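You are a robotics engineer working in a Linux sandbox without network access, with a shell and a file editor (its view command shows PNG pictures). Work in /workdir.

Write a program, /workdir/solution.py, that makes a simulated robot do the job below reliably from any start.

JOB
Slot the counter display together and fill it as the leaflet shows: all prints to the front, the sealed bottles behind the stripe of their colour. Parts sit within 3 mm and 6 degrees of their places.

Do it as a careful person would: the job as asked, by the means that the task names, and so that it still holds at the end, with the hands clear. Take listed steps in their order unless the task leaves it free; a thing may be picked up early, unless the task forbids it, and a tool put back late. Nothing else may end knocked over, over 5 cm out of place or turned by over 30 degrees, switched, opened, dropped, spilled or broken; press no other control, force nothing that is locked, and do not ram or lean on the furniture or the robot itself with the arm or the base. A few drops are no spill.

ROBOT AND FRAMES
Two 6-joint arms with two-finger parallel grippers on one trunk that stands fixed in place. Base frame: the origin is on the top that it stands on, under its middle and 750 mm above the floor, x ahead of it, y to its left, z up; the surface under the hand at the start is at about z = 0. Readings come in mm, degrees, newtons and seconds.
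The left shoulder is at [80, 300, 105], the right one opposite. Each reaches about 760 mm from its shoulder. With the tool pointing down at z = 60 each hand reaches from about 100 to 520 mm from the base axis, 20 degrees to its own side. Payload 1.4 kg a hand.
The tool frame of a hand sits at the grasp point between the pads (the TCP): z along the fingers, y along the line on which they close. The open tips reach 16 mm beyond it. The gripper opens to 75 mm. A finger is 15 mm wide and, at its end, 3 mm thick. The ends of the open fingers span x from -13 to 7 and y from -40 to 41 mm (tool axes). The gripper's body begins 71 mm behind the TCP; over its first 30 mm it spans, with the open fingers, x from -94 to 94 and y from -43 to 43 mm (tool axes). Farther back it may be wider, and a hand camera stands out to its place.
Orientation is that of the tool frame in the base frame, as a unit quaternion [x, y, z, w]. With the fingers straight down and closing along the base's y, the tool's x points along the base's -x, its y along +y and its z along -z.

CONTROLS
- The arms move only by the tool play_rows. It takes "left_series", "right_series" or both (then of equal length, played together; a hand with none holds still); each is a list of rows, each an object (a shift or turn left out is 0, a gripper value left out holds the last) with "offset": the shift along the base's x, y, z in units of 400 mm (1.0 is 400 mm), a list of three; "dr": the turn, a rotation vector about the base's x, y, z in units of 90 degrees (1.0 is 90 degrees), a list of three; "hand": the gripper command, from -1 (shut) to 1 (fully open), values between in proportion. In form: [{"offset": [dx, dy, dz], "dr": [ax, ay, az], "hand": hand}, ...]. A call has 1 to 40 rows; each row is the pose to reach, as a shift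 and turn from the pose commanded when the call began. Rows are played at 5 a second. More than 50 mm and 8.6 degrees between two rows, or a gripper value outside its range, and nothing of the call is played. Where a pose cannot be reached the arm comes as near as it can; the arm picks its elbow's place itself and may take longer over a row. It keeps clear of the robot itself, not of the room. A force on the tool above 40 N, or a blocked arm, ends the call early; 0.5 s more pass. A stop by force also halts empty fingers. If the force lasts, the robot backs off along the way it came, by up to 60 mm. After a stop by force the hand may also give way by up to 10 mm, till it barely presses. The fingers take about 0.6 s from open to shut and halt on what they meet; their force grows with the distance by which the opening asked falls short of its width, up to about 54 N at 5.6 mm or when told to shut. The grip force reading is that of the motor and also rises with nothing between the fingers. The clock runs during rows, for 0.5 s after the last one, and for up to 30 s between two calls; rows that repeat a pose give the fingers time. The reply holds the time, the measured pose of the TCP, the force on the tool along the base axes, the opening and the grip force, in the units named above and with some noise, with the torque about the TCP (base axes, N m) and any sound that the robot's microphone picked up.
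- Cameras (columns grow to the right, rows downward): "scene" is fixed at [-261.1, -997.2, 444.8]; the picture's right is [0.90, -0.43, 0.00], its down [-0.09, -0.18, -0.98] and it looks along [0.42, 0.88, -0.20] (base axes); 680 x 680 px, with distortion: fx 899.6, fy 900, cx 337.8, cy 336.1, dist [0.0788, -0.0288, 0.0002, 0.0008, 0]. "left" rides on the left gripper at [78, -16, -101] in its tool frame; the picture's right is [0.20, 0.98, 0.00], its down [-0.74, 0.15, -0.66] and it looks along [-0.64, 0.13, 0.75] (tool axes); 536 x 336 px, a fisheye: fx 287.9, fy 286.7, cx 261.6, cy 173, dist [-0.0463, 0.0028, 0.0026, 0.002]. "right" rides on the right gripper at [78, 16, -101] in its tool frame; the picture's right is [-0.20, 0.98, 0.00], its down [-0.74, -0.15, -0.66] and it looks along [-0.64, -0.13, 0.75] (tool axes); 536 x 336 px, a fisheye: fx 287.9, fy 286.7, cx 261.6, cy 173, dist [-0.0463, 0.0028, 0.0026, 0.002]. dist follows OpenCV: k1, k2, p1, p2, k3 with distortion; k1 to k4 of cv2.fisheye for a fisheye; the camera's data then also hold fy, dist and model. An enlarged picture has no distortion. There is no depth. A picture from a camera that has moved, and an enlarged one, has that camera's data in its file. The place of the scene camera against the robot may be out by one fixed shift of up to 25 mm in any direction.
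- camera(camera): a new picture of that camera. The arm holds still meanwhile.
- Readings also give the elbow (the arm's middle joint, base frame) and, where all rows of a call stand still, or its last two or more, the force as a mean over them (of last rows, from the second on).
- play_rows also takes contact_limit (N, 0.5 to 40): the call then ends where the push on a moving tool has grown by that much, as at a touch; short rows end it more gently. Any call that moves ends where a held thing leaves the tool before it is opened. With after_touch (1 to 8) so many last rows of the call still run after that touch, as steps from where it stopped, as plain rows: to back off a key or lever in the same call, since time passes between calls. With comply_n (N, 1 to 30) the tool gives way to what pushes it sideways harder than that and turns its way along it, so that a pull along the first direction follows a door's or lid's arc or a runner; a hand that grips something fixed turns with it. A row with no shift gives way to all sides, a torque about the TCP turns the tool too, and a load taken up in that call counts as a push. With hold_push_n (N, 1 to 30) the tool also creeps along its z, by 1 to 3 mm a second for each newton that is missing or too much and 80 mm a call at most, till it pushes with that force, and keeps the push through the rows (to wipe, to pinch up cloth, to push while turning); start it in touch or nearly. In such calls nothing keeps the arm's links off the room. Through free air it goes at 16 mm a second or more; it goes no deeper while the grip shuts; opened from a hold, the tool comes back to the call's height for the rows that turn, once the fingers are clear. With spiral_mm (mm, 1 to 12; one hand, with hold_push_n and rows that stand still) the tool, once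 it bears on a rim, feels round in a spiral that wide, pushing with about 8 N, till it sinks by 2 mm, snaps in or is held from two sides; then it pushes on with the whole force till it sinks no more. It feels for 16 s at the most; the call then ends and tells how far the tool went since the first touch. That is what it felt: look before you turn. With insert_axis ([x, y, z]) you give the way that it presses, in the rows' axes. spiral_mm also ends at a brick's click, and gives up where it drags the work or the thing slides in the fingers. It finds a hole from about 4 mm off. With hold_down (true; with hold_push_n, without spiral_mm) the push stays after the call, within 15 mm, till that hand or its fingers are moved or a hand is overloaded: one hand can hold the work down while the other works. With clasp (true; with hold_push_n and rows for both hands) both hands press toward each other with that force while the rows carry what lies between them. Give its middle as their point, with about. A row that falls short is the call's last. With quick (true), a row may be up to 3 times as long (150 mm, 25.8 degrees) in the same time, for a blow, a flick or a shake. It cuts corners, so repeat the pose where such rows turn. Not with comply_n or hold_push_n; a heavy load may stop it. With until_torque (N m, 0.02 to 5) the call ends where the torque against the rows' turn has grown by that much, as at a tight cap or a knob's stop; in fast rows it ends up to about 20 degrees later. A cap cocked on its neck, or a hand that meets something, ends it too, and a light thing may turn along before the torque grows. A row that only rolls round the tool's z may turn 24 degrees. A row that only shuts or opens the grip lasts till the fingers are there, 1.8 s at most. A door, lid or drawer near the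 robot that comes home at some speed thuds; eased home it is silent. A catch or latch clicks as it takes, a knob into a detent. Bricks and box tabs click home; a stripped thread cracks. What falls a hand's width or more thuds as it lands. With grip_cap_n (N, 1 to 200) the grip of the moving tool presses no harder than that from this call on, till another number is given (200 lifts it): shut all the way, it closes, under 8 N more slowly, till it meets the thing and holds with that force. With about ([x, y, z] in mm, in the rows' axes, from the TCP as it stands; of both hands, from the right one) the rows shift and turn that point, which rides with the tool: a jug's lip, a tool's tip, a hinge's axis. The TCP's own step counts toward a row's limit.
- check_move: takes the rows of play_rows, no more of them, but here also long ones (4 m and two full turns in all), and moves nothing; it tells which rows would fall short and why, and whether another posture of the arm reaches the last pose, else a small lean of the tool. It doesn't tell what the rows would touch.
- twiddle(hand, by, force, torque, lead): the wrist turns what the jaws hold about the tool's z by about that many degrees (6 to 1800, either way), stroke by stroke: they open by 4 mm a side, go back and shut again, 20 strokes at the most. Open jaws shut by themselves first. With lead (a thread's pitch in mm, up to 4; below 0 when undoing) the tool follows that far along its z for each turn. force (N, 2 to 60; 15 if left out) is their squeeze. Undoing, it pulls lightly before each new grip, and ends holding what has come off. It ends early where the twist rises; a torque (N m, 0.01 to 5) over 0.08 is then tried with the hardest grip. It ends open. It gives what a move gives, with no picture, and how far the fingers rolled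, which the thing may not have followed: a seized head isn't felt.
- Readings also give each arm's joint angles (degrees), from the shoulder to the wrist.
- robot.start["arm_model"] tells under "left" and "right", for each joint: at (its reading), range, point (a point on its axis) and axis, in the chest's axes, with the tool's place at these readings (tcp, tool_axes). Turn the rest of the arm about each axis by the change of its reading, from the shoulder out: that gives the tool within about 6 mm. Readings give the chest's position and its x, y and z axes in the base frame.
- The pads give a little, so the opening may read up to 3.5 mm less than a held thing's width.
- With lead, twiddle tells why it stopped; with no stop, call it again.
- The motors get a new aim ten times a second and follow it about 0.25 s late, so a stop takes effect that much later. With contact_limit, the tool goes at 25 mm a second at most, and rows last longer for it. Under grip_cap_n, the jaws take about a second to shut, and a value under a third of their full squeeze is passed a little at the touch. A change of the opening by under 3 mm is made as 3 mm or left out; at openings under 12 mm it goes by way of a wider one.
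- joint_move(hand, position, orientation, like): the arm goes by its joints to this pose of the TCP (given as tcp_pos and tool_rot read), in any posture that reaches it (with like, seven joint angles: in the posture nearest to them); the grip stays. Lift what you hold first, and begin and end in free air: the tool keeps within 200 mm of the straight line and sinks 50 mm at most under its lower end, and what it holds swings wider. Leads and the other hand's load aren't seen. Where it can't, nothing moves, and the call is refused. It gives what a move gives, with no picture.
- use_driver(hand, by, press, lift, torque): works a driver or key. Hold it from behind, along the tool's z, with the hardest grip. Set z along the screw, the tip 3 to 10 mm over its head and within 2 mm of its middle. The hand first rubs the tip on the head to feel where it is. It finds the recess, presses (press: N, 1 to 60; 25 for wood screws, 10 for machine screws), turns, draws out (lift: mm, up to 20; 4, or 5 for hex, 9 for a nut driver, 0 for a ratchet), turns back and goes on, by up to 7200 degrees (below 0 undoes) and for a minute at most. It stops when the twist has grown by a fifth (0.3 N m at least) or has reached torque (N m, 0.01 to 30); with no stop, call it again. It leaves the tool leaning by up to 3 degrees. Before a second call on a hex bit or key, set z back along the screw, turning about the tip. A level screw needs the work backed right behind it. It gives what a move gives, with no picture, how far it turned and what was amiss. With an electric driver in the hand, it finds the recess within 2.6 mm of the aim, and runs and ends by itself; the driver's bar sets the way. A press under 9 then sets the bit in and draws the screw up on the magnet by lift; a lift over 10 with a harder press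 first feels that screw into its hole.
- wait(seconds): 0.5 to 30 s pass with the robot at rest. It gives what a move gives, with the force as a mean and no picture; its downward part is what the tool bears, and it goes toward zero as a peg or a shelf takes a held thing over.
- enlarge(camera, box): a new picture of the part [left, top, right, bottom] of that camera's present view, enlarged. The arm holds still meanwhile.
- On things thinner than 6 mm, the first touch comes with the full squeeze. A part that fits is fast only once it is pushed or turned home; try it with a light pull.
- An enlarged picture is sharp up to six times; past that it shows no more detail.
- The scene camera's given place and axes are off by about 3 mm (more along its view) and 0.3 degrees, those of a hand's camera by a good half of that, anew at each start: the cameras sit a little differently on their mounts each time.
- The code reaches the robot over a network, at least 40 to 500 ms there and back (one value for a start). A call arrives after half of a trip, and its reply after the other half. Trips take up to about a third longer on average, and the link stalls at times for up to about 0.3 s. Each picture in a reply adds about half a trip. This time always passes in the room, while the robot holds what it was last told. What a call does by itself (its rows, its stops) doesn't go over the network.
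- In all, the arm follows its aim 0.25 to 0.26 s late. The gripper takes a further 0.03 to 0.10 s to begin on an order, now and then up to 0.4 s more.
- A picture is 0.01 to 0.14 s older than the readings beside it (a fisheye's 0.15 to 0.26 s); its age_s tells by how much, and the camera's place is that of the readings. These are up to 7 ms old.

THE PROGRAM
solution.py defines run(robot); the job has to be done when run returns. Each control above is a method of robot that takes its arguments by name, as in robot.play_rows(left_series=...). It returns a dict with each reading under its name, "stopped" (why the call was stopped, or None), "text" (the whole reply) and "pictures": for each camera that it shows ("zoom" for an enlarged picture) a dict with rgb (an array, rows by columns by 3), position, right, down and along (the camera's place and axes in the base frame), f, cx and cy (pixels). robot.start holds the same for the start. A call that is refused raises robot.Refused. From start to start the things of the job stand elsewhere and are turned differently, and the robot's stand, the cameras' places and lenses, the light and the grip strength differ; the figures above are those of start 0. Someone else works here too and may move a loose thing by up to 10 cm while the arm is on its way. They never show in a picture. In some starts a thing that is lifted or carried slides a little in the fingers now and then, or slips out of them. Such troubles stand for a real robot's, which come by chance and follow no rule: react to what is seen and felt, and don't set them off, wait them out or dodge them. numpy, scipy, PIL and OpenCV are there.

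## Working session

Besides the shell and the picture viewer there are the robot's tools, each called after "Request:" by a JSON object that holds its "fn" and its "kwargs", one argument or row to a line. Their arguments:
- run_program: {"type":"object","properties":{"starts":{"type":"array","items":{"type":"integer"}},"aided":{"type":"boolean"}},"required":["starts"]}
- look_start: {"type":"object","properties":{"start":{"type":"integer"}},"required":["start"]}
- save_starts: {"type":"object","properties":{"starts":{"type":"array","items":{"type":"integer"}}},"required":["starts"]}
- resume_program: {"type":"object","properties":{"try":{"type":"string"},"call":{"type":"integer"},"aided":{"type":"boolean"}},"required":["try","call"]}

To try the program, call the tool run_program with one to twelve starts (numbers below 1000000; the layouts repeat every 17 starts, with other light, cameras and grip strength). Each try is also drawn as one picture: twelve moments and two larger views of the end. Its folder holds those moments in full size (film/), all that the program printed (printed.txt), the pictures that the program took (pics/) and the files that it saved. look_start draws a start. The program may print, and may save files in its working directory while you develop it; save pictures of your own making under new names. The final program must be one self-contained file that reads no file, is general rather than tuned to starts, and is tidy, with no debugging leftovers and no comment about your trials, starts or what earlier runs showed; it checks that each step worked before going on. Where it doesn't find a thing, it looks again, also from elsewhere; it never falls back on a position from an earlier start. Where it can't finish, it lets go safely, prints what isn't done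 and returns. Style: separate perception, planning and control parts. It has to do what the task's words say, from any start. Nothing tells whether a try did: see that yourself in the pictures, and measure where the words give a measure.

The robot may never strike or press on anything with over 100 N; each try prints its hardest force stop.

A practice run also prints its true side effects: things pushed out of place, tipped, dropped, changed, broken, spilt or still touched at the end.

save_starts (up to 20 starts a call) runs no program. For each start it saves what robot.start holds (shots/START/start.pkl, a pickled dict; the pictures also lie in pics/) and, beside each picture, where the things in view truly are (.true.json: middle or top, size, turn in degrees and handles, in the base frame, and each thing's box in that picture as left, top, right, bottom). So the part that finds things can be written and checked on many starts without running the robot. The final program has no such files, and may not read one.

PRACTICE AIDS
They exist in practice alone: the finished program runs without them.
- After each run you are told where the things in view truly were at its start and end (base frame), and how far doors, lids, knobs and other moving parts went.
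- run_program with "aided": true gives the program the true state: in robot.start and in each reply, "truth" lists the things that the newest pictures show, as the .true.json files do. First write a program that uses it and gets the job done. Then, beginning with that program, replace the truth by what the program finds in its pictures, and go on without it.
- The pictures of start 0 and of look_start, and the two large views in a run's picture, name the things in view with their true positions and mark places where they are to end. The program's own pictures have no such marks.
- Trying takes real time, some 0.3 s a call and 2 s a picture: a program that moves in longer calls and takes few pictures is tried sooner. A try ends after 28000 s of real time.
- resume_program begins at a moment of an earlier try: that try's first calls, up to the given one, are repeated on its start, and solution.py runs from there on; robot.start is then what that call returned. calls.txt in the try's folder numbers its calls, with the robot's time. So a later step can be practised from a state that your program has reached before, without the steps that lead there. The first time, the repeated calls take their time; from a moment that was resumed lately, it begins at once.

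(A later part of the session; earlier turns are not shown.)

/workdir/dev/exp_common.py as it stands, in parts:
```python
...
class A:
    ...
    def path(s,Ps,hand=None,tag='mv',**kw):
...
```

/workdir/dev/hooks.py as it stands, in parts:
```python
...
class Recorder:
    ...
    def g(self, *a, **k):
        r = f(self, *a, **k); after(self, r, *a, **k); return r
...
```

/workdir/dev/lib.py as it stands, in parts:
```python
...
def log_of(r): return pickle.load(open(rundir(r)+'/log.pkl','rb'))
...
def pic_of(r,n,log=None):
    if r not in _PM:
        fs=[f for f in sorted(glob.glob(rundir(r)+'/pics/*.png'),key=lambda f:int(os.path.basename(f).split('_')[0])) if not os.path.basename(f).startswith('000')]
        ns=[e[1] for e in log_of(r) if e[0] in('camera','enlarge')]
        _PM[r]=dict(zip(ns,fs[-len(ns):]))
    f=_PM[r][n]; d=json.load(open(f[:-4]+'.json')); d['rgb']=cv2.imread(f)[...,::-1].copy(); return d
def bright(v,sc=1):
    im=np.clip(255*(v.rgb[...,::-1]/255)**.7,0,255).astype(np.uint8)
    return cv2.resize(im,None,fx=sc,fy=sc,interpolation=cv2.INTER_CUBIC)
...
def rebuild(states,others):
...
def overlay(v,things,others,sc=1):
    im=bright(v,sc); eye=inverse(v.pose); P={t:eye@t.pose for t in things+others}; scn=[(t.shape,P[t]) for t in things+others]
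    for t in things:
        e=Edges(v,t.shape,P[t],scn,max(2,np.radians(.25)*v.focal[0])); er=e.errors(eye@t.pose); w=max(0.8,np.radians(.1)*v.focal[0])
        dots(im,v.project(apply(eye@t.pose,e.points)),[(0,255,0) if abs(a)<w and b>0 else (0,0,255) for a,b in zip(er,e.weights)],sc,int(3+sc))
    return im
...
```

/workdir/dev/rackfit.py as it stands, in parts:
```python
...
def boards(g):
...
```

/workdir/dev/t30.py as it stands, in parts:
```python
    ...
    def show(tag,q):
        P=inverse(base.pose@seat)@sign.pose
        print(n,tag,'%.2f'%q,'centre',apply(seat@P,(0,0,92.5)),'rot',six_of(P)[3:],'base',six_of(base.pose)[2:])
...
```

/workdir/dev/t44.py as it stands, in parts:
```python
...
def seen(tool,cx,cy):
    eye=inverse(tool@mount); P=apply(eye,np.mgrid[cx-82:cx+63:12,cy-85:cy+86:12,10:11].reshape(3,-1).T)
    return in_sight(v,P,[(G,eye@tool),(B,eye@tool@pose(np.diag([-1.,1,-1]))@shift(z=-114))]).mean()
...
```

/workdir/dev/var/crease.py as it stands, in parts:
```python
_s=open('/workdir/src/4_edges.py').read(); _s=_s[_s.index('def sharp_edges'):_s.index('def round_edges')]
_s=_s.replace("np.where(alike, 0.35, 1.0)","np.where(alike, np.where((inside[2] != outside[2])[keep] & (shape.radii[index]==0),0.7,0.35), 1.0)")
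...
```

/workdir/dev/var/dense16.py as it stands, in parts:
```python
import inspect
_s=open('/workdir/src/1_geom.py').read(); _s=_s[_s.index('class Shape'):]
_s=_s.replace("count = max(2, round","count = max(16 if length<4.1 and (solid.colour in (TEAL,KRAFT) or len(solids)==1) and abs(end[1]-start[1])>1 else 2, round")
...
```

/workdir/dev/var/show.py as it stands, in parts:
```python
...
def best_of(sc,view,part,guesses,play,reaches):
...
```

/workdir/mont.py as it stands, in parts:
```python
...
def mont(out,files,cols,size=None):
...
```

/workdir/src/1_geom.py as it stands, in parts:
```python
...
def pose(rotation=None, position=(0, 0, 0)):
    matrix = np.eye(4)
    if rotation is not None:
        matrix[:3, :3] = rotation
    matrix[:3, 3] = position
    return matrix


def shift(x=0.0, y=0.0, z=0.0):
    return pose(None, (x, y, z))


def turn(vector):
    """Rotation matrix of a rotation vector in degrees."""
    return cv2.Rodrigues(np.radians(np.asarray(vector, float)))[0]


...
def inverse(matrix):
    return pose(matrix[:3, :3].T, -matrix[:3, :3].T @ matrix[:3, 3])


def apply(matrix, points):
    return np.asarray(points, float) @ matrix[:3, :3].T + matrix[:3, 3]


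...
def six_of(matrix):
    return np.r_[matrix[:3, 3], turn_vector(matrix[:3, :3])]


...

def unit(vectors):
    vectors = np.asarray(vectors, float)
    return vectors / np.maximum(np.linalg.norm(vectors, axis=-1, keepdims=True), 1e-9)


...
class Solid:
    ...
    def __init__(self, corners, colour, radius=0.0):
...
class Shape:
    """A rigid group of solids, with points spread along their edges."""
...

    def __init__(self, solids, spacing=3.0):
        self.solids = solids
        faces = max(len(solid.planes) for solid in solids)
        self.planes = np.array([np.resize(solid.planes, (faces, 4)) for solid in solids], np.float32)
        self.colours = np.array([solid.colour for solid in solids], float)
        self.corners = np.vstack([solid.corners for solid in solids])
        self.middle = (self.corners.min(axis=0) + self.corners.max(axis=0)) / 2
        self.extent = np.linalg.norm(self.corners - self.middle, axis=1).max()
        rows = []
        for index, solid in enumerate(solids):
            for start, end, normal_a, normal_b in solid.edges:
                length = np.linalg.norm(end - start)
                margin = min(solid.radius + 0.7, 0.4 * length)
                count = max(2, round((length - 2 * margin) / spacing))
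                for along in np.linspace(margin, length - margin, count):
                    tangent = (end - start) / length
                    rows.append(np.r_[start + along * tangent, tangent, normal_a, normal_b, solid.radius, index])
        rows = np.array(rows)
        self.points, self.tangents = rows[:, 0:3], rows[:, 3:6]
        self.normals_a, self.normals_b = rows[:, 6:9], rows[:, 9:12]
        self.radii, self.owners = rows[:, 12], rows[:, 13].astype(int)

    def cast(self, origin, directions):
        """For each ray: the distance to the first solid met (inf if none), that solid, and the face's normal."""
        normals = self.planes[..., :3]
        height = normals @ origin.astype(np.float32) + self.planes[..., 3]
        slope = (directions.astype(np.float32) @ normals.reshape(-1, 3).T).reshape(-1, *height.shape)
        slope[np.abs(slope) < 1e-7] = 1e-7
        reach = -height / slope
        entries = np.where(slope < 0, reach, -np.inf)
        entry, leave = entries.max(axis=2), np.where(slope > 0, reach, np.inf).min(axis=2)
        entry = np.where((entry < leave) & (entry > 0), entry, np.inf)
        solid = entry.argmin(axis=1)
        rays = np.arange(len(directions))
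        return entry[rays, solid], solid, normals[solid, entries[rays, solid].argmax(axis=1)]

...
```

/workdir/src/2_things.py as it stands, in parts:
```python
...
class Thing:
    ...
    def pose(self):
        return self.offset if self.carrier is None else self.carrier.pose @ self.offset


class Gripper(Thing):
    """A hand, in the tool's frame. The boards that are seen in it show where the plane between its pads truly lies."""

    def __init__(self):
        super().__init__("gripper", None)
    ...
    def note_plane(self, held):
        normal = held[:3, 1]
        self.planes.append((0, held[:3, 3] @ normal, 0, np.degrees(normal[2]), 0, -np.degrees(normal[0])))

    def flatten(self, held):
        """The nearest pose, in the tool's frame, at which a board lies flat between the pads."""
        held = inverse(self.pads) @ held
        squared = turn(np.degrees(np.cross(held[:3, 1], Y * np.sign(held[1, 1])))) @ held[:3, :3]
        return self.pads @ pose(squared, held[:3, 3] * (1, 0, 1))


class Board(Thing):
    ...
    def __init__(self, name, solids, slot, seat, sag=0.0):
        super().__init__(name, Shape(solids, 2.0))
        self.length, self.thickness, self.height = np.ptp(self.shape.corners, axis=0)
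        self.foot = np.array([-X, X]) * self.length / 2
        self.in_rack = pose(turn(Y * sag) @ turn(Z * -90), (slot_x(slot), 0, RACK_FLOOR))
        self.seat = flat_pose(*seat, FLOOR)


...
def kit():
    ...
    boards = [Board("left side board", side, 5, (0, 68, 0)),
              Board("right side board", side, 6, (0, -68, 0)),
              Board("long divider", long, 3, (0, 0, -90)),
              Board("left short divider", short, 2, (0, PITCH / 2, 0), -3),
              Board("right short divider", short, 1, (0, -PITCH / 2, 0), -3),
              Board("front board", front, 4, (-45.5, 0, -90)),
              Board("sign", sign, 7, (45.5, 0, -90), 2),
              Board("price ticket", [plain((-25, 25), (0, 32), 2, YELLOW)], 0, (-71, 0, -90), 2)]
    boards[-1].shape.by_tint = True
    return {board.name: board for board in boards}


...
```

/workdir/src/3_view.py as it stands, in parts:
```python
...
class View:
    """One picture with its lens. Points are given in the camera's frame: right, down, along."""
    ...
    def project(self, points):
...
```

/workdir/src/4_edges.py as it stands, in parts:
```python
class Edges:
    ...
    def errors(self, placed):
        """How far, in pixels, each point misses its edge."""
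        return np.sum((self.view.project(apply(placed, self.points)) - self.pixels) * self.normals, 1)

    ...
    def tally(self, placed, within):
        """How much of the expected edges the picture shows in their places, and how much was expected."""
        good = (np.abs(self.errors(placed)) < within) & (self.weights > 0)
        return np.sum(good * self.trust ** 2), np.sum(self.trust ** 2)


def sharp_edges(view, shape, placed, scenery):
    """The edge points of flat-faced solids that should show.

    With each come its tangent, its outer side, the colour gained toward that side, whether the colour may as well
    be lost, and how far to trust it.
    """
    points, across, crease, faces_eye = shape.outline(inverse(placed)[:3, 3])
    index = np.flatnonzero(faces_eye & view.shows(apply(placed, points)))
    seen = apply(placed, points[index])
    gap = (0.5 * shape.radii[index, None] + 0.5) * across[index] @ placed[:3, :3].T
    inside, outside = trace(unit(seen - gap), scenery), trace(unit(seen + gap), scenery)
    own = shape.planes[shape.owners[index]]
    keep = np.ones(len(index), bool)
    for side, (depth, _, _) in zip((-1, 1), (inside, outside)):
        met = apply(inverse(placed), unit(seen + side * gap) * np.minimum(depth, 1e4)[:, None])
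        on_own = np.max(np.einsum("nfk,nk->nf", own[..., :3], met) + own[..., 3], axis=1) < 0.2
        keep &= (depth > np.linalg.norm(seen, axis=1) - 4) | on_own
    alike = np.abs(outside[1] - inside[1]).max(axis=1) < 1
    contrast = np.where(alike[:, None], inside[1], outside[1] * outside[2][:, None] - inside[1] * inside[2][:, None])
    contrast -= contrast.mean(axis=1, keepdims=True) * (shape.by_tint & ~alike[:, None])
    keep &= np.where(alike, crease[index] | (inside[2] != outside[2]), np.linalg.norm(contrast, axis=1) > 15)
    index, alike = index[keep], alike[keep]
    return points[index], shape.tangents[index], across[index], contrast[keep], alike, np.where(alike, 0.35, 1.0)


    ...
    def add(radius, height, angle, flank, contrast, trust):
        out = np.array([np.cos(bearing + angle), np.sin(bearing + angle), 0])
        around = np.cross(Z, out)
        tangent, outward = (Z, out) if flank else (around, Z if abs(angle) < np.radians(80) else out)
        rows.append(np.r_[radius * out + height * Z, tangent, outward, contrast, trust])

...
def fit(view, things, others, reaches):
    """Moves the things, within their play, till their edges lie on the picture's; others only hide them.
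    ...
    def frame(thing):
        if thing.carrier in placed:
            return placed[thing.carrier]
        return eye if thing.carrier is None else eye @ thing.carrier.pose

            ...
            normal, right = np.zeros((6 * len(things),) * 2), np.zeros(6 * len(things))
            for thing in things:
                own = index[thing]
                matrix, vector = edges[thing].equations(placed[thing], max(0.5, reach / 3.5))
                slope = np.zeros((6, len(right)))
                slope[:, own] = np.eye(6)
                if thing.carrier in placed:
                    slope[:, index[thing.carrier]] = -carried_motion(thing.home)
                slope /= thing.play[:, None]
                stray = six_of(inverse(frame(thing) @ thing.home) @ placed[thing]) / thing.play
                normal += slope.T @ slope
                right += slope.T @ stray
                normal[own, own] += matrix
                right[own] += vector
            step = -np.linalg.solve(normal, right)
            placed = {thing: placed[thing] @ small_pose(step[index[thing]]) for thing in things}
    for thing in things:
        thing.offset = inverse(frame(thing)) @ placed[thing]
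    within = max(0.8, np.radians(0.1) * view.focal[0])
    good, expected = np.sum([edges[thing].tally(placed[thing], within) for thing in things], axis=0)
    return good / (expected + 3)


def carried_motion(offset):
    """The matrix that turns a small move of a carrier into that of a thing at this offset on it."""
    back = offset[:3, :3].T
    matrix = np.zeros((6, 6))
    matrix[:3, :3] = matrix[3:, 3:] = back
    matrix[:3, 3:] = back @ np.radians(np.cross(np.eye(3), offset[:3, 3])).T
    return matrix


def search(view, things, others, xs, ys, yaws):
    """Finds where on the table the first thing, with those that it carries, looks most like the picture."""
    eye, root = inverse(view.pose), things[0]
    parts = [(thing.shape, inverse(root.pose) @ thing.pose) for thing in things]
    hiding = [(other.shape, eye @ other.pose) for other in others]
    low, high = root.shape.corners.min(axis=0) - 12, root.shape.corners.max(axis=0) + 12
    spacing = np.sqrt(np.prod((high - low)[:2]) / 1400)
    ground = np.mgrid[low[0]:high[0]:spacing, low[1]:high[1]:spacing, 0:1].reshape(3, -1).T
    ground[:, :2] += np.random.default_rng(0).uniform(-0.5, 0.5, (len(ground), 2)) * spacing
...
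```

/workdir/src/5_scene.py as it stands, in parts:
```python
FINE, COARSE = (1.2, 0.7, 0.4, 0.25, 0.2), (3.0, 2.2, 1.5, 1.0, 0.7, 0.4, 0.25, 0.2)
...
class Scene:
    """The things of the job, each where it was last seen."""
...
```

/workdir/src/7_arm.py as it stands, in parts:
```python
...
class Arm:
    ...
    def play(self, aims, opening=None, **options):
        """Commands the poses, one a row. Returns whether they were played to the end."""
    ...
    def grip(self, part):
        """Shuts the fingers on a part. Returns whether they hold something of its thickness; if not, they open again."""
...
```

```bash
cd /workdir && python3 - <<'E'
import re
def sub(f,a,b):
    s=open(f).read(); assert s.count(a)==1,(f,a,s.count(a)); open(f,'w').write(s.replace(a,b))
sub('src/1_geom.py','''    def __init__(self, solids, spacing=3.0):''','''    def __init__(self, solids, spacing=3.0, least=2):''')
sub('src/1_geom.py','''                count = max(2, round((length - 2 * margin) / spacing))
                for along in np.linspace(margin, length - margin, count):
                    tangent = (end - start) / length
                    rows.append(np.r_[start + along * tangent, tangent, normal_a, normal_b, solid.radius, index])
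        rows = np.array(rows)
''','''                count = max(least, round((length - 2 * margin) / spacing)) if length > 0.3 else 0
                for along in np.linspace(margin, length - margin, count):
                    tangent = (end - start) / length
                    point, beside = start + along * tangent, 0.02 * (normal_a - normal_b)
                    if solid.radius or not any(self.holds(point + side, solid.colour) for side in (beside, -beside)):
                        rows.append(np.r_[point, tangent, normal_a, normal_b, solid.radius, index])
        rows = np.array(rows)
''')
sub('src/1_geom.py','''    def cast(self, origin, directions):''','''    def holds(self, point, colour):
        """Whether a point lies inside a solid of that colour: an edge beside such a point is a seam that does not show."""
        return np.any(np.all(self.planes @ np.r_[point, 1] < 0, axis=1) & np.all(self.colours == colour, axis=1))

    def cast(self, origin, directions):''')
sub('src/2_things.py','Shape(solids, 2.0))','Shape(solids, 2.0, 6))')
sub('src/2_things.py','''        return self.offset if self.carrier is None else self.carrier.pose @ self.offset
''','''        return self.offset if self.carrier is None else self.carrier.pose @ self.offset

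    def stiffness(self):
        """The matrix that turns a small move of the thing into shares of its play. A held thing turns about the grip."""
        pivot = inverse(self.home)[:3, 3] * isinstance(self.carrier, Gripper)
        return carried_motion(shift(*pivot)) / self.play[:, None]
''')
s=open('src/4_edges.py').read()
i=s.index('def carried_motion'); j=s.index('def search'); cm=s[i:j]; s=s[:i]+s[j:]; open('src/4_edges.py','w').write(s)
sub('src/1_geom.py','def unit(vectors):',cm+'def unit(vectors):')
sub('src/4_edges.py','''                slope /= thing.play[:, None]
                stray = six_of(inverse(frame(thing) @ thing.home) @ placed[thing]) / thing.play
''','''                stiffness = thing.stiffness()
                slope, stray = stiffness @ slope, stiffness @ six_of(inverse(frame(thing) @ thing.home) @ placed[thing])
''')
sub('src/4_edges.py','''    index, alike = index[keep], alike[keep]
    return points[index], shape.tangents[index], across[index], contrast[keep], alike, np.where(alike, 0.35, 1.0)
''','''    trust = np.where(alike, np.where((inside[2] != outside[2]) & (shape.radii[index] == 0), 0.7, 0.35), 1.0)
    index = index[keep]
    return points[index], shape.tangents[index], across[index], contrast[keep], alike[keep], trust[keep]
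''')
E
cd dev && cat > var/piv.py <<'E'
STAY=(0.7,0.25,0.7,0.3,0.4,0.3); SLID=(1.0,0.25,4,0.3,3,0.3); MARGIN=0.06; NEED=0.4
GUESS=[(0,0),(0,3),(0,6),(0,-3),(4,2),(-4,2)]
def follow_board(self, view, board, reaches):
    hand = board.carrier
    wide = np.array([1,2,1,2,1,2]) if len(hand.planes) < 3 else 1
    if board.play[0]==4: board.anchor=board.offset
    start = hand.flatten(board.anchor)
    stayed = self.best_of(view, board, [start], np.array(STAY)*wide, reaches); offset=board.offset
    slid = self.best_of(view, board, [pose(turn(Y*a))@start@shift(z=-d) for a,d in GUESS], np.array(SLID)*wide, reaches) if stayed<.85 else 0
    if slid > max(stayed+MARGIN,NEED): board.anchor=board.offset
    else: board.offset=offset
    board.q=(stayed,slid)
    if max(stayed,slid) > 0.6 and reaches is FINE: hand.note_plane(board.offset)
Scene.follow_board=follow_board
E
(OMP_NUM_THREADS=1 python3 t49.py 025 anch+soft > /tmp/a.txt 2>&1 &  OMP_NUM_THREADS=1 python3 t49.py 025 piv+soft > /tmp/b.txt 2>&1; wait); cat /tmp/a.txt /tmp/b.txt
```

```text
anch+soft t 200 13:rsd:5 13:pt:4 14:lsb:3 14:rsb:3 14:ld:2 16:lsd:4 27:lsd:10 27:rsd:5 28:lsd:5 29:lsd:3 29:rsd:5
    sb mean [-0.32  0.08  0.49] rms [0.76 0.43 0.93] over 2.2: 4 of 109
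    ld mean [-0.16  0.05  0.8 ] rms [0.4  0.46 1.  ] over 2.2: 1 of 69
    sd mean [-0.3  -0.09  0.56] rms [1.05 0.36 1.78] over 2.2: 31 of 206
    fb mean [-0.3  -0.25  0.16] rms [0.42 0.56 0.74] over 2.2: 0 of 62
    pt mean [ 0.02 -0.49 -0.06] rms [0.28 1.05 0.62] over 2.2: 4 of 49
    all mean [-0.25 -0.09  0.47] rms [0.8  0.52 1.33] over 2.2: 40 of 495
piv+soft t 249 13:lsd:9 13:rsd:5 13:pt:4 14:rsb:3 14:ld:2 25:ld:2 27:rsb:2 27:lsd:5 27:rsd:4 28:lsb:4 28:lsd:6 29:lsd:3 29:rsd:5
    sb mean [-0.3   0.06  0.67] rms [0.75 0.42 1.08] over 2.2: 4 of 109
    ld mean [-0.17  0.24  0.34] rms [0.42 0.65 1.07] over 2.2: 3 of 69
    sd mean [-0.46 -0.13  0.34] rms [1.24 0.37 1.5 ] over 2.2: 26 of 206
    fb mean [-0.32 -0.19  0.36] rms [0.44 0.53 0.88] over 2.2: 0 of 62
    pt mean [-0.02 -0.69  0.18] rms [0.29 1.14 0.92] over 2.2: 4 of 49
    all mean [-0.33 -0.1   0.4 ] rms [0.9  0.56 1.24] over 2.2: 37 of 495
```

```bash
cd /workdir/dev && (OMP_NUM_THREADS=1 python3 t49.py 025 piv+soft 13,27 all > /tmp/a.txt 2>&1 &  OMP_NUM_THREADS=1 python3 t49.py 025 piv+soft 28,29 all > /tmp/b.txt 2>&1; wait); grep -h short /tmp/a.txt /tmp/b.txt; cat var/show.py var/verb.py
```

```text
13 left short divider (-2.4 -0.0 -3.0) (-3.4 -0.3 -3.9) (-3.2 0.1 -3.6) (-2.6 0.1 -3.4) (-2.8 0.3 -9.3) (-2.6 0.3 -2.8) (-0.7 -0.4 0.7) (-1.3 -0.6 -1.8) (-0.7 0.2 1.1) (-0.5 0.2 0.3)
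13 right short divider (-0.9 0.3 0.9) (-0.7 0.0 4.9) (-0.3 -0.1 4.7) (-1.3 -0.2 1.0) (-0.6 -0.0 0.6) (-0.4 -0.4 0.8) (-1.2 -0.4 1.1) (0.6 -0.5 -0.3) (-0.6 0.1 0.8) (-0.2 0.1 0.7)
27 left short divider (-1.9 0.1 -1.5) (-2.6 -0.5 -2.0) (-2.3 -0.2 -5.5) (-0.5 -0.6 1.2) (-0.2 0.3 0.5) (-1.1 -0.2 1.1) (-0.7 -0.0 0.7) (-0.8 0.0 0.5) (-0.5 -0.1 0.8) (-0.3 -0.1 1.0) (-0.1 -0.1 0.6)
27 right short divider (0.8 -0.1 3.9) (0.1 -0.7 4.5) (0.0 -0.4 4.0) (-1.2 -0.7 1.9) (-1.4 -0.5 1.3) (-1.0 -0.3 1.4) (-0.8 -0.4 2.2) (-0.7 0.1 1.3) (-1.7 -0.1 1.7) (-1.7 -0.1 1.5)
28 left short divider (0.2 0.4 -0.0) (0.6 -0.6 -0.3) (-0.7 -0.0 -1.5) (-2.8 0.1 -0.4) (-3.7 -0.2 0.8) (-3.9 -0.7 0.6) (-4.0 -0.6 0.0) (-3.6 -0.6 0.7) (-3.6 -0.6 0.5) (-5.5 -0.7 0.4) (-4.6 -0.8 1.0) (-4.5 -0.7 0.8) (-3.7 -0.7 0.7) (-3.7 -0.7 0.7)
28 right short divider (0.8 0.7 -0.5) (0.4 0.4 -0.2) (0.1 -0.2 0.1) (-0.3 -0.5 -0.1) (-0.4 0.1 -0.2) (-0.0 -0.6 -0.0) (0.4 0.2 0.3) (0.3 -0.0 -0.5) (0.4 0.1 -0.5)
29 left short divider (1.0 -0.5 2.6) (-0.5 -0.4 3.1) (-0.3 -0.1 2.1) (0.3 -0.5 2.3) (-0.5 0.2 0.9) (-0.7 -0.2 1.4) (-0.5 0.2 0.7) (-0.3 -0.2 1.2) (-0.7 0.3 0.6) (-0.1 0.4 0.7) (-0.7 0.2 -0.1)
29 right short divider (0.9 0.7 5.4) (0.8 0.3 5.4) (1.0 -0.5 5.3) (-0.5 0.1 0.9) (-0.7 -0.3 1.4) (-0.4 -0.4 1.3) (-0.8 -0.2 0.9) (-0.7 -0.3 1.1) (-0.5 -0.3 1.2) (-1.0 -0.6 1.4) (-1.5 -0.3 1.3) (-1.2 0.3 1.3) (-0.8 0.0 1.4) (-1.3 -0.0 1.3)
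_bo=Scene.best_of; IMS=[]; WANT=[int(a) for a in os.environ['N'].split(',')]; CNT=[0]
def best_of(sc,view,part,guesses,play,reaches):
    q=_bo(sc,view,part,guesses,play,reaches)
    if 'short' in part.name and view.model is None:
        CNT[0]+=len(guesses)==1
        if CNT[0] in WANT:
            import __main__
            im=overlay(view,[part],__main__.O,2); c=(view.project(apply(inverse(view.pose)@part.pose,(-43,0,20)))*2).astype(int)
            im=cv2.copyMakeBorder(im,400,400,400,400,0)[c[1]+400-300:c[1]+400+350,c[0]+400-130:c[0]+400+130].copy(); cv2.putText(im,'%d %.2f'%(CNT[0],q),(5,18),0,.6,(0,255,255),2)
            IMS.append(im); mont('/workdir/v/a.png',IMS,len(IMS),260)
    return q
Scene.best_of=best_of
_bo=Scene.best_of; IMS=[]
def best_of(sc,view,part,guesses,play,reaches):
    q=_bo(sc,view,part,guesses,play,reaches)
    if 'short' in part.name and view.model is None:
        print('   %d %.2f'%(len(guesses),q),six_of(inverse(guesses[0])@part.offset).round(1),end='\n' if len(guesses)>1 else '')
    return q
Scene.best_of=best_of
```

```bash
cd /workdir/dev && cat > var/show2.py <<'E'
_fb=Scene.follow_board; IMS=[]; WANT=[int(a) for a in os.environ['N'].split(',')]; CNT=[0]
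def follow_board(sc,view,part,reaches):
    _fb(sc,view,part,reaches)
    if 'short' in part.name:
        CNT[0]+=1
        if CNT[0] in WANT:
            import __main__
            s=2 if view.model is None else 5
            c=(view.project(apply(inverse(view.pose)@part.pose,(-43,0,20)))*s).astype(int)
            for im in (bright(view,s),overlay(view,[part],__main__.O,s)):
                im=cv2.copyMakeBorder(im,600,600,600,600,0)[c[1]+600-400:c[1]+600+400,c[0]+600-100:c[0]+600+110].copy(); cv2.putText(im,'%d %.2f %.2f'%(CNT[0],*part.q),(5,18),0,.6,(0,255,255),2)
                IMS.append(im)
            mont('/workdir/v/a.png',IMS,len(IMS),210)
            if CNT[0]==WANT[-1]: sys.exit()
Scene.follow_board=follow_board
E
N=1,2,5,9 OMP_NUM_THREADS=1 python3 t49.py 025 piv+soft+show2 13; cp ../v/a.png ../v/b.png;  N=12,13,14,15 OMP_NUM_THREADS=1 python3 t49.py 025 piv+soft+show2 29
```

```text
(no output)
```

View /workdir/v/b.png

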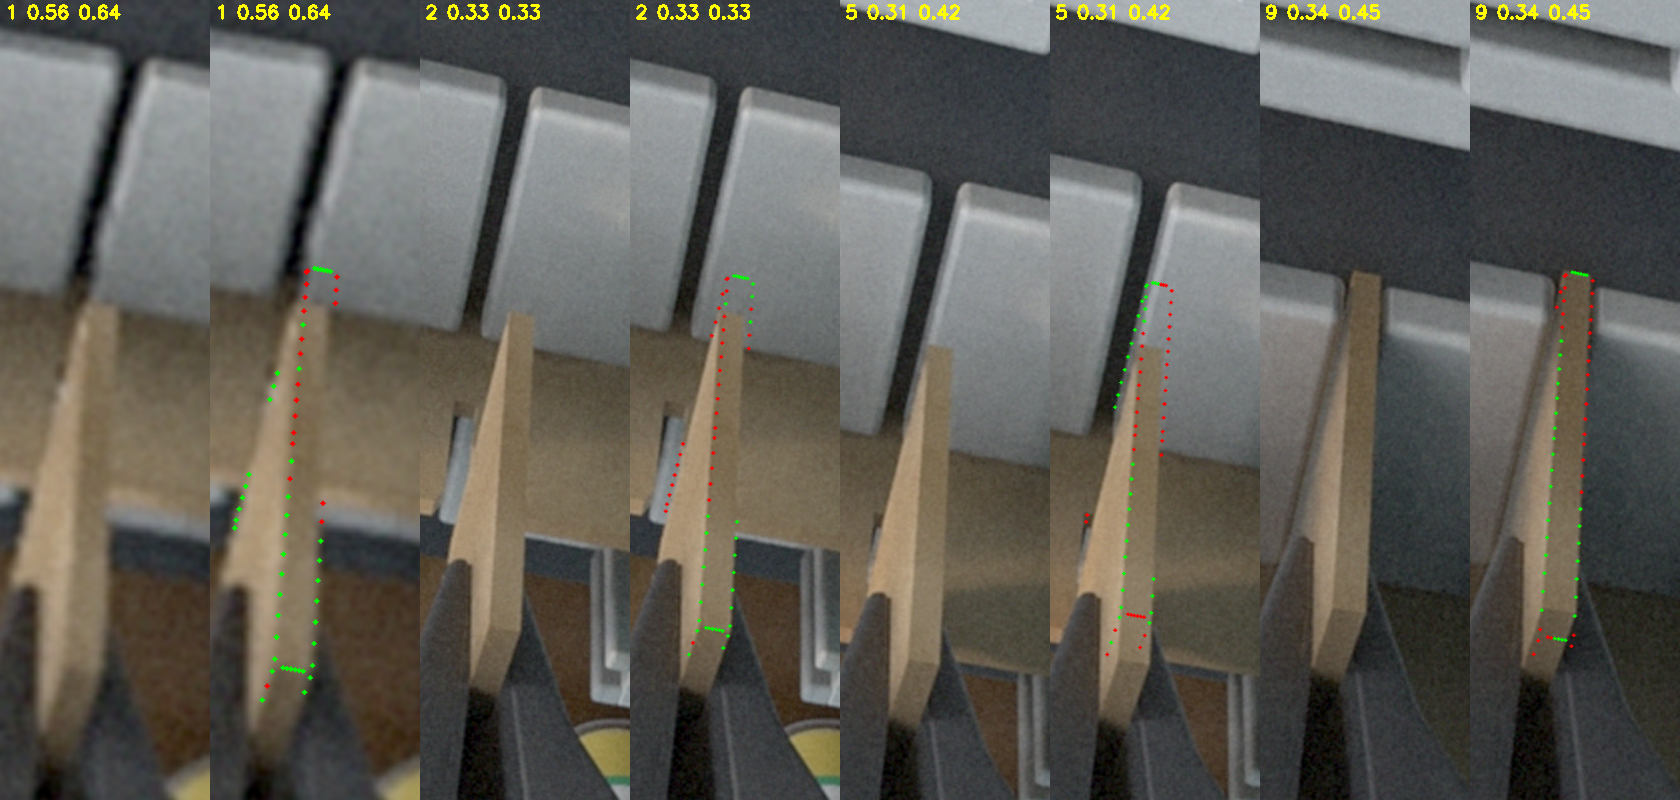

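View /workdir/v/a.png

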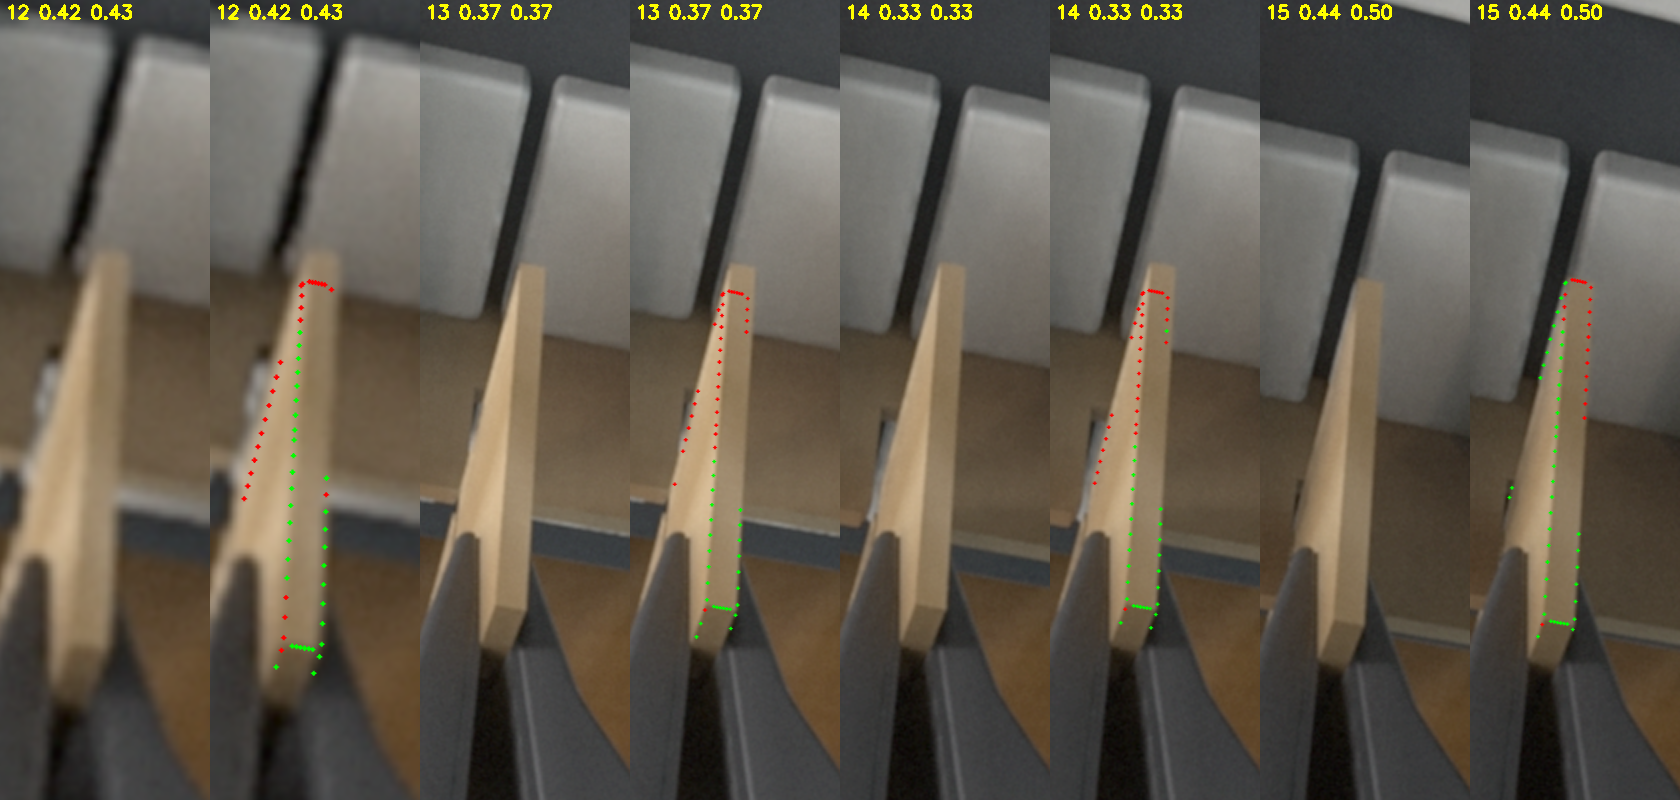

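```bash
cd /workdir/dev && for t in 10 8; do cat > var/tint$t.py <<E
_kit=kit
def kit():
    k=_kit()
    for b in k.values(): b.shape.by_tint=max(b.shape.by_tint,$t/10)
    return k
E
done; (OMP_NUM_THREADS=1 python3 t49.py 025 piv+soft+tint10 > /tmp/a.txt 2>&1 &  OMP_NUM_THREADS=1 python3 t49.py 025 piv+soft+tint8 > /tmp/b.txt 2>&1; wait); cat /tmp/a.txt /tmp/b.txt
```

```text
Traceback (most recent call last):
  File "/workdir/dev/t49.py", line 19, in <module>
    sc.follow_board(v,part,FINE if v.model is None else COARSE)
    ~~~~~~~~~~~~~~~^^^^^^^^^^^^^^^^^^^^^^^^^^^^^^^^^^^^^^^^^^^^
  File "<string>", line 8, in follow_board
  File "/workdir/src/5_scene.py", line 59, in best_of
    fits.append((self.update(view, things, reaches), [each.offset for each in things]))
                 ~~~~~~~~~~~^^^^^^^^^^^^^^^^^^^^^^^
  File "/workdir/dev/t49.py", line 18, in <lambda>
    sc.update=lambda view,things,reaches:fit(view,things,O,reaches)
                                         ~~~^^^^^^^^^^^^^^^^^^^^^^^
  File "/workdir/src/4_edges.py", line 132, in fit
    edges = {thing: Edges(view, thing.shape, placed[thing], scenery, reach) for thing in things}
                    ~~~~~^^^^^^^^^^^^^^^^^^^^^^^^^^^^^^^^^^^^^^^^^^^^^^^^^^
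  File "/workdir/src/4_edges.py", line 10, in __init__
    points, tangents, outward, contrast, either_way, trust = expect(view, shape, placed, scenery)
                                                             ~~~~~~^^^^^^^^^^^^^^^^^^^^^^^^^^^^^^
  File "/workdir/src/4_edges.py", line 62, in sharp_edges
    contrast -= contrast.mean(axis=1, keepdims=True) * (shape.by_tint & ~alike[:, None])
                                                        ~~~~~~~~~~~~~~^~~~~~~~~~~~~~~~~
TypeError: ufunc 'bitwise_and' not supported for the input types, and the inputs could not be safely coerced to any supported types according to the casting rule ''safe''
Traceback (most recent call last):
  File "/workdir/dev/t49.py", line 19, in <module>
    sc.follow_board(v,part,FINE if v.model is None else COARSE)
    ~~~~~~~~~~~~~~~^^^^^^^^^^^^^^^^^^^^^^^^^^^^^^^^^^^^^^^^^^^^
  File "<string>", line 8, in follow_board
  File "/workdir/src/5_scene.py", line 59, in best_of
    fits.append((self.update(view, things, reaches), [each.offset for each in things]))
                 ~~~~~~~~~~~^^^^^^^^^^^^^^^^^^^^^^^
  File "/workdir/dev/t49.py", line 18, in <lambda>
    sc.update=lambda view,things,reaches:fit(view,things,O,reaches)
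                                         ~~~^^^^^^^^^^^^^^^^^^^^^^^
  File "/workdir/src/4_edges.py", line 132, in fit
    edges = {thing: Edges(view, thing.shape, placed[thing], scenery, reach) for thing in things}
                    ~~~~~^^^^^^^^^^^^^^^^^^^^^^^^^^^^^^^^^^^^^^^^^^^^^^^^^^
  File "/workdir/src/4_edges.py", line 10, in __init__
    points, tangents, outward, contrast, either_way, trust = expect(view, shape, placed, scenery)
                                                             ~~~~~~^^^^^^^^^^^^^^^^^^^^^^^^^^^^^^
  File "/workdir/src/4_edges.py", line 62, in sharp_edges
    contrast -= contrast.mean(axis=1, keepdims=True) * (shape.by_tint & ~alike[:, None])
                                                        ~~~~~~~~~~~~~~^~~~~~~~~~~~~~~~~
TypeError: ufunc 'bitwise_and' not supported for the input types, and the inputs could not be safely coerced to any supported types according to the casting rule ''safe''
```

```bash
cd /workdir/dev && sed -i 's/(shape.by_tint & ~alike\[:, None\])/shape.by_tint * ~alike[:, None]/' ../src/4_edges.py && (OMP_NUM_THREADS=1 python3 t49.py 025 piv+soft+tint10 > /tmp/a.txt 2>&1 &  OMP_NUM_THREADS=1 python3 t49.py 025 piv+soft+tint8 > /tmp/b.txt 2>&1; wait); cat /tmp/a.txt /tmp/b.txt
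```

```text
piv+soft+tint10 t 198 13:pt:4 14:ld:2 17:ld:5 28:lsd:5
    sb mean [-0.29  0.12  0.23] rms [0.69 0.42 0.69] over 2.2: 0 of 109
    ld mean [-0.15  0.24 -0.13] rms [0.43 0.85 1.62] over 2.2: 10 of 69
    sd mean [-0.49 -0.08  0.5 ] rms [1.03 0.34 0.85] over 2.2: 11 of 206
    fb mean [-0.3  -0.18  0.15] rms [0.42 0.48 0.67] over 2.2: 0 of 62
    pt mean [ 0.03 -0.72  0.02] rms [0.27 1.17 0.81] over 2.2: 4 of 49
    all mean [-0.32 -0.07  0.26] rms [0.78 0.59 0.95] over 2.2: 25 of 495
piv+soft+tint8 t 201 13:rsd:5 13:pt:4 14:rsb:3 14:ld:3 16:rsd:3 27:lsd:3 27:rsd:5 28:lsb:5 28:rsb:3 28:lsd:6 29:lsd:3 29:rsd:5
    sb mean [-0.32  0.05  0.72] rms [0.75 0.42 1.13] over 2.2: 4 of 109
    ld mean [-0.17  0.13  0.56] rms [0.4  0.48 1.06] over 2.2: 4 of 69
    sd mean [-0.41 -0.13  0.53] rms [1.18 0.37 1.26] over 2.2: 21 of 206
    fb mean [-0.3  -0.18  0.16] rms [0.43 0.56 0.68] over 2.2: 0 of 62
    pt mean [-0.01 -0.7   0.15] rms [0.3  1.15 0.93] over 2.2: 4 of 49
    all mean [-0.3  -0.12  0.49] rms [0.87 0.55 1.12] over 2.2: 33 of 495
```

```bash
cd /workdir/dev && cat > var/show3.py <<'E'
_fb=Scene.follow_board; IMS=[]; WANT=[int(a) for a in os.environ['N'].split(',')]; CNT=[0]
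def follow_board(sc,view,part,reaches):
    _fb(sc,view,part,reaches)
    if os.environ['P'] in part.name:
        CNT[0]+=1
        if CNT[0] in WANT:
            import __main__
            s=2 if view.model is None else 5
            c=(view.project(apply(inverse(view.pose)@part.pose,(-part.length/2,0,20)))*s).astype(int)
            for im in (bright(view,s),overlay(view,[part],__main__.O,s)):
                im=cv2.copyMakeBorder(im,900,900,900,900,0)[c[1]+900-400:c[1]+900+600,c[0]+900-140:c[0]+900+140].copy(); cv2.putText(im,'%d %.2f %.2f'%(CNT[0],*part.q),(5,18),0,.6,(0,255,255),2)
                IMS.append(im)
            mont('/workdir/v/a.png',IMS,len(IMS),280)
            if CNT[0]==WANT[-1]: sys.exit()
Scene.follow_board=follow_board
E
OMP_NUM_THREADS=1 python3 t49.py 025 piv+soft+tint10 17,14 "long divider" | head -3; P=long N=1,2,5 OMP_NUM_THREADS=1 python3 t49.py 025 piv+soft+tint10+show3 17
```

```text
14 long divider (-0.8 0.7 0.2) (-0.1 -0.2 1.3) (-0.1 -0.3 0.7) (-0.3 0.3 1.2) (-0.0 -0.2 2.0) (-0.5 -0.2 2.5) (-0.4 0.1 2.2) (0.4 0.2 1.9) (0.4 0.2 2.0)
17 long divider (-1.1 2.9 -4.8) (-1.2 2.6 -3.9) (-0.7 2.0 -4.6) (-0.5 1.8 -3.9) (-0.5 1.1 -3.9) (-0.4 1.9 -3.8) (0.1 1.5 -4.3) (0.2 2.1 -4.5) (-0.0 2.0 -4.0)
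piv+soft+tint10 t 38 14:ld:2 17:ld:5
```

View /workdir/v/a.png

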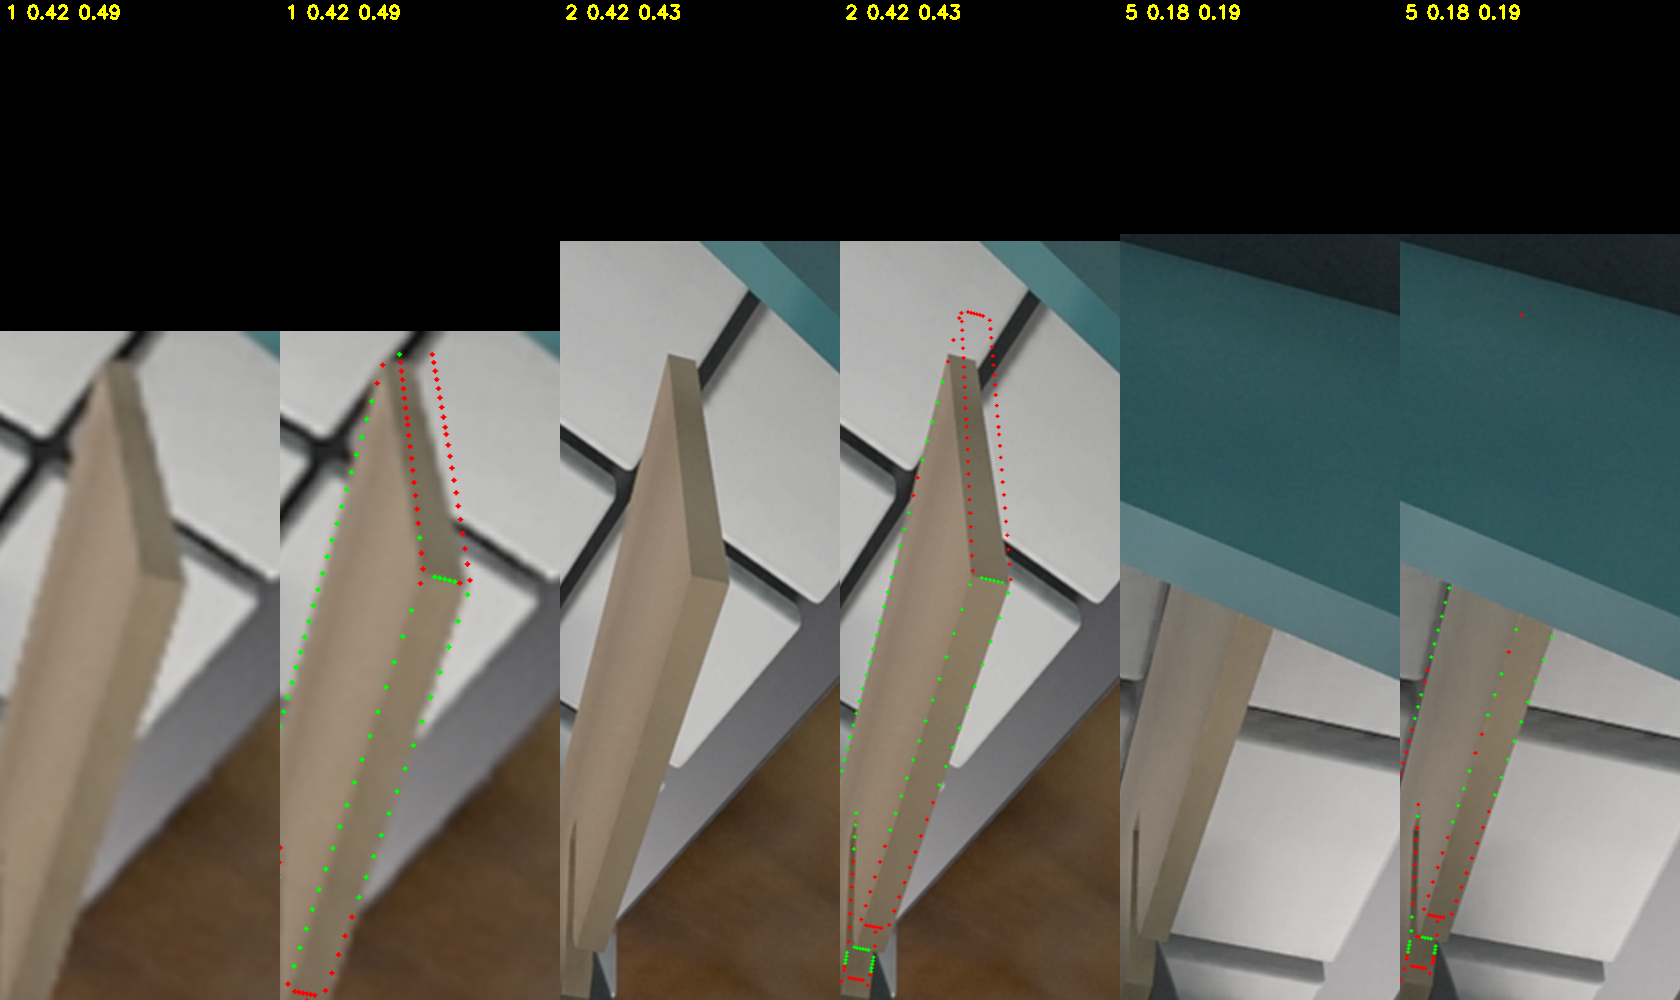

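```bash
cd /workdir/dev && sed -e 's/if board.play\[0\]==4: board.anchor=board.offset/if board.play[0]==4: board.anchor=board.picked=board.offset/' -e 's/for a,d in GUESS\], np/for a,d in GUESS]+[hand.flatten(board.picked)], np/' var/piv.py > var/piv2.py && cat > var/piv3.py <<'E'
STAY=(0.7,0.25,0.7,0.3,0.4,0.3); SLID=(1.0,0.25,4,0.3,3,0.3); MARGIN=0.06; NEED=0.4
GUESS=[(0,0),(0,3),(0,6),(0,-3),(4,2),(-4,2)]
def follow_board(self, view, board, reaches):
    hand = board.carrier
    wide = np.array([1,2,1,2,1,2]) if len(hand.planes) < 3 else 1
    if board.play[0]==4: board.anchor=board.picked=board.offset
    start = hand.flatten(board.anchor); picked=hand.flatten(board.picked)
    stayed = self.best_of(view, board, [start], np.array(STAY)*wide, reaches); offset=board.offset
    slid = self.best_of(view, board, [pose(turn(Y*a))@picked@shift(z=-d) for a,d in GUESS]+[start], np.array(SLID)*wide, FINE) if stayed<.85 and reaches is FINE else 0
    if slid > max(stayed+MARGIN,NEED): board.anchor=board.offset
    else: board.offset=offset
    board.q=(stayed,slid)
    if max(stayed,slid) > 0.6 and reaches is FINE: hand.note_plane(board.offset)
Scene.follow_board=follow_board
E
(OMP_NUM_THREADS=1 python3 t49.py 025 piv2+soft+tint10 > /tmp/a.txt 2>&1 &  OMP_NUM_THREADS=1 python3 t49.py 025 piv3+soft+tint10 > /tmp/b.txt 2>&1; wait); cat /tmp/a.txt /tmp/b.txt
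```

```text
piv2+soft+tint10 t 246 13:pt:4 14:ld:2 17:ld:5 28:lsd:5
    sb mean [-0.29  0.12  0.23] rms [0.69 0.42 0.69] over 2.2: 0 of 109
    ld mean [-0.15  0.24 -0.13] rms [0.43 0.85 1.62] over 2.2: 10 of 69
    sd mean [-0.49 -0.08  0.5 ] rms [1.03 0.34 0.85] over 2.2: 11 of 206
    fb mean [-0.3  -0.18  0.16] rms [0.42 0.48 0.67] over 2.2: 0 of 62
    pt mean [ 0.03 -0.72  0.02] rms [0.27 1.17 0.81] over 2.2: 4 of 49
    all mean [-0.32 -0.07  0.27] rms [0.78 0.59 0.95] over 2.2: 25 of 495
piv3+soft+tint10 t 205 13:pt:4 27:rsd:2 28:lsd:5
    sb mean [-0.32  0.12  0.19] rms [0.68 0.43 0.69] over 2.2: 0 of 109
    ld mean [-0.14 -0.04  0.48] rms [0.41 0.58 0.88] over 2.2: 0 of 69
    sd mean [-0.58 -0.09  0.7 ] rms [1.13 0.35 1.01] over 2.2: 12 of 206
    fb mean [-0.3  -0.17  0.19] rms [0.43 0.49 0.69] over 2.2: 0 of 62
    pt mean [-0.05 -0.5   0.4 ] rms [0.3  1.02 1.11] over 2.2: 4 of 49
    all mean [-0.37 -0.08  0.46] rms [0.83 0.52 0.91] over 2.2: 16 of 495
```

```bash
cd /workdir && python3 - <<'E'
def sub(f,a,b,n=1):
    s=open(f).read(); assert s.count(a)==n,(f,a,s.count(a)); open(f,'w').write(s.replace(a,b))
# soft tally, tint for all boards
sub('src/4_edges.py','''        good = (np.abs(self.errors(placed)) < within) & (self.weights > 0)
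        return np.sum(good * self.trust ** 2), np.sum(self.trust ** 2)
''','''        near = np.exp(-0.5 * (self.errors(placed) / within) ** 2)
        return np.sum(near * self.weights * self.trust), np.sum(self.trust ** 2)
''')
sub('src/4_edges.py','within = max(0.8, np.radians(0.1) * view.focal[0])','within = max(1.2, np.radians(0.15) * view.focal[0])')
sub('src/2_things.py','''    boards[-1].shape.by_tint = True
''','')
sub('src/2_things.py','''        super().__init__(name, Shape(solids, 2.0, 6))
''','''        super().__init__(name, Shape(solids, 2.0, 6))
        self.shape.by_tint = True
''')
E
cd dev && cat > t52.py <<'E'
# logged base / rack / bottle / sign fits redone with the present code: old against new agreement
from t31 import *
rng=np.random.default_rng(0); R={}
for d in sorted(glob.glob('/workdir/runs/025_start*')):
    r=os.path.basename(d); L=log_of(r); seen=set()
    for e in L:
        if e[0]!='fit': continue
        s=e[2]['before'][0]; kind=s['name'].split()[-1]+(' held' if s['carrier']=='gripper' else '')+(' coarse' if len(e[2]['reaches'])>5 else '')
        if s['name'] not in('base','rack','sign') and 'bottle' not in s['name']: continue
        if (e[1],s['name']) in seen or rng.random()>(.12 if kind in('base','bottle held') else .3): continue
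        seen.add((e[1],s['name']))
        v=View(pic_of(r,e[1])); v.pose=e[2]['camera']; T,O=rebuild(e[2]['before'],e[2]['others'])
        if s['carrier']=='gripper': g=Gripper(); g.offset=T[0].carrier.offset; T[0].carrier=g
        q=fit(v,T,O,e[2]['reaches']); R.setdefault(kind,[]).append((e[3],q,np.linalg.norm((T[0].pose-e[2]['after'][0]['pose'])[:3,3])))
for k,a in R.items():
    a=np.array(a); print(k,len(a),'old',np.percentile(a[:,0],[0,5,25,50,75]),'new',np.percentile(a[:,1],[0,5,25,50,75]),'moved',np.percentile(a[:,2],[50,90,100]))
E
OMP_NUM_THREADS=1 python3 t52.py
```

```text
rack coarse 57 old [0.21 0.36 0.62 0.7  0.73] new [0.23 0.25 0.56 0.61 0.67] moved [ 0.32  2.02 17.6 ]
base coarse 123 old [0.27 0.48 0.55 0.69 0.78] new [0.21 0.45 0.51 0.62 0.76] moved [0.03 0.33 2.92]
rack 50 old [0.34 0.51 0.62 0.66 0.71] new [0.28 0.35 0.53 0.58 0.67] moved [0.16 0.69 1.54]
base 145 old [0.29 0.48 0.66 0.74 0.8 ] new [0.25 0.48 0.61 0.67 0.73] moved [0.08 0.47 2.64]
bottle held coarse 135 old [0.42 0.51 0.64 0.72 0.76] new [0.24 0.35 0.49 0.6  0.68] moved [0.25 0.8  2.81]
bottle 34 old [0.13 0.16 0.48 0.61 0.65] new [0.1  0.16 0.26 0.39 0.54] moved [0. 0. 0.]
bottle coarse 75 old [0.4  0.42 0.55 0.7  0.73] new [0.41 0.45 0.55 0.61 0.68] moved [0. 0. 0.]
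bottle held 45 old [0.46 0.54 0.69 0.74 0.76] new [0.33 0.41 0.58 0.64 0.7 ] moved [0.02 0.13 0.18]
sign held coarse 100 old [0.1  0.51 0.66 0.69 0.74] new [0.13 0.52 0.62 0.71 0.75] moved [0.34 1.2  5.49]
sign 5 old [0.79 0.8  0.82 0.84 0.86] new [0.52 0.52 0.55 0.6  0.61] moved [0.32 0.39 0.42]
```

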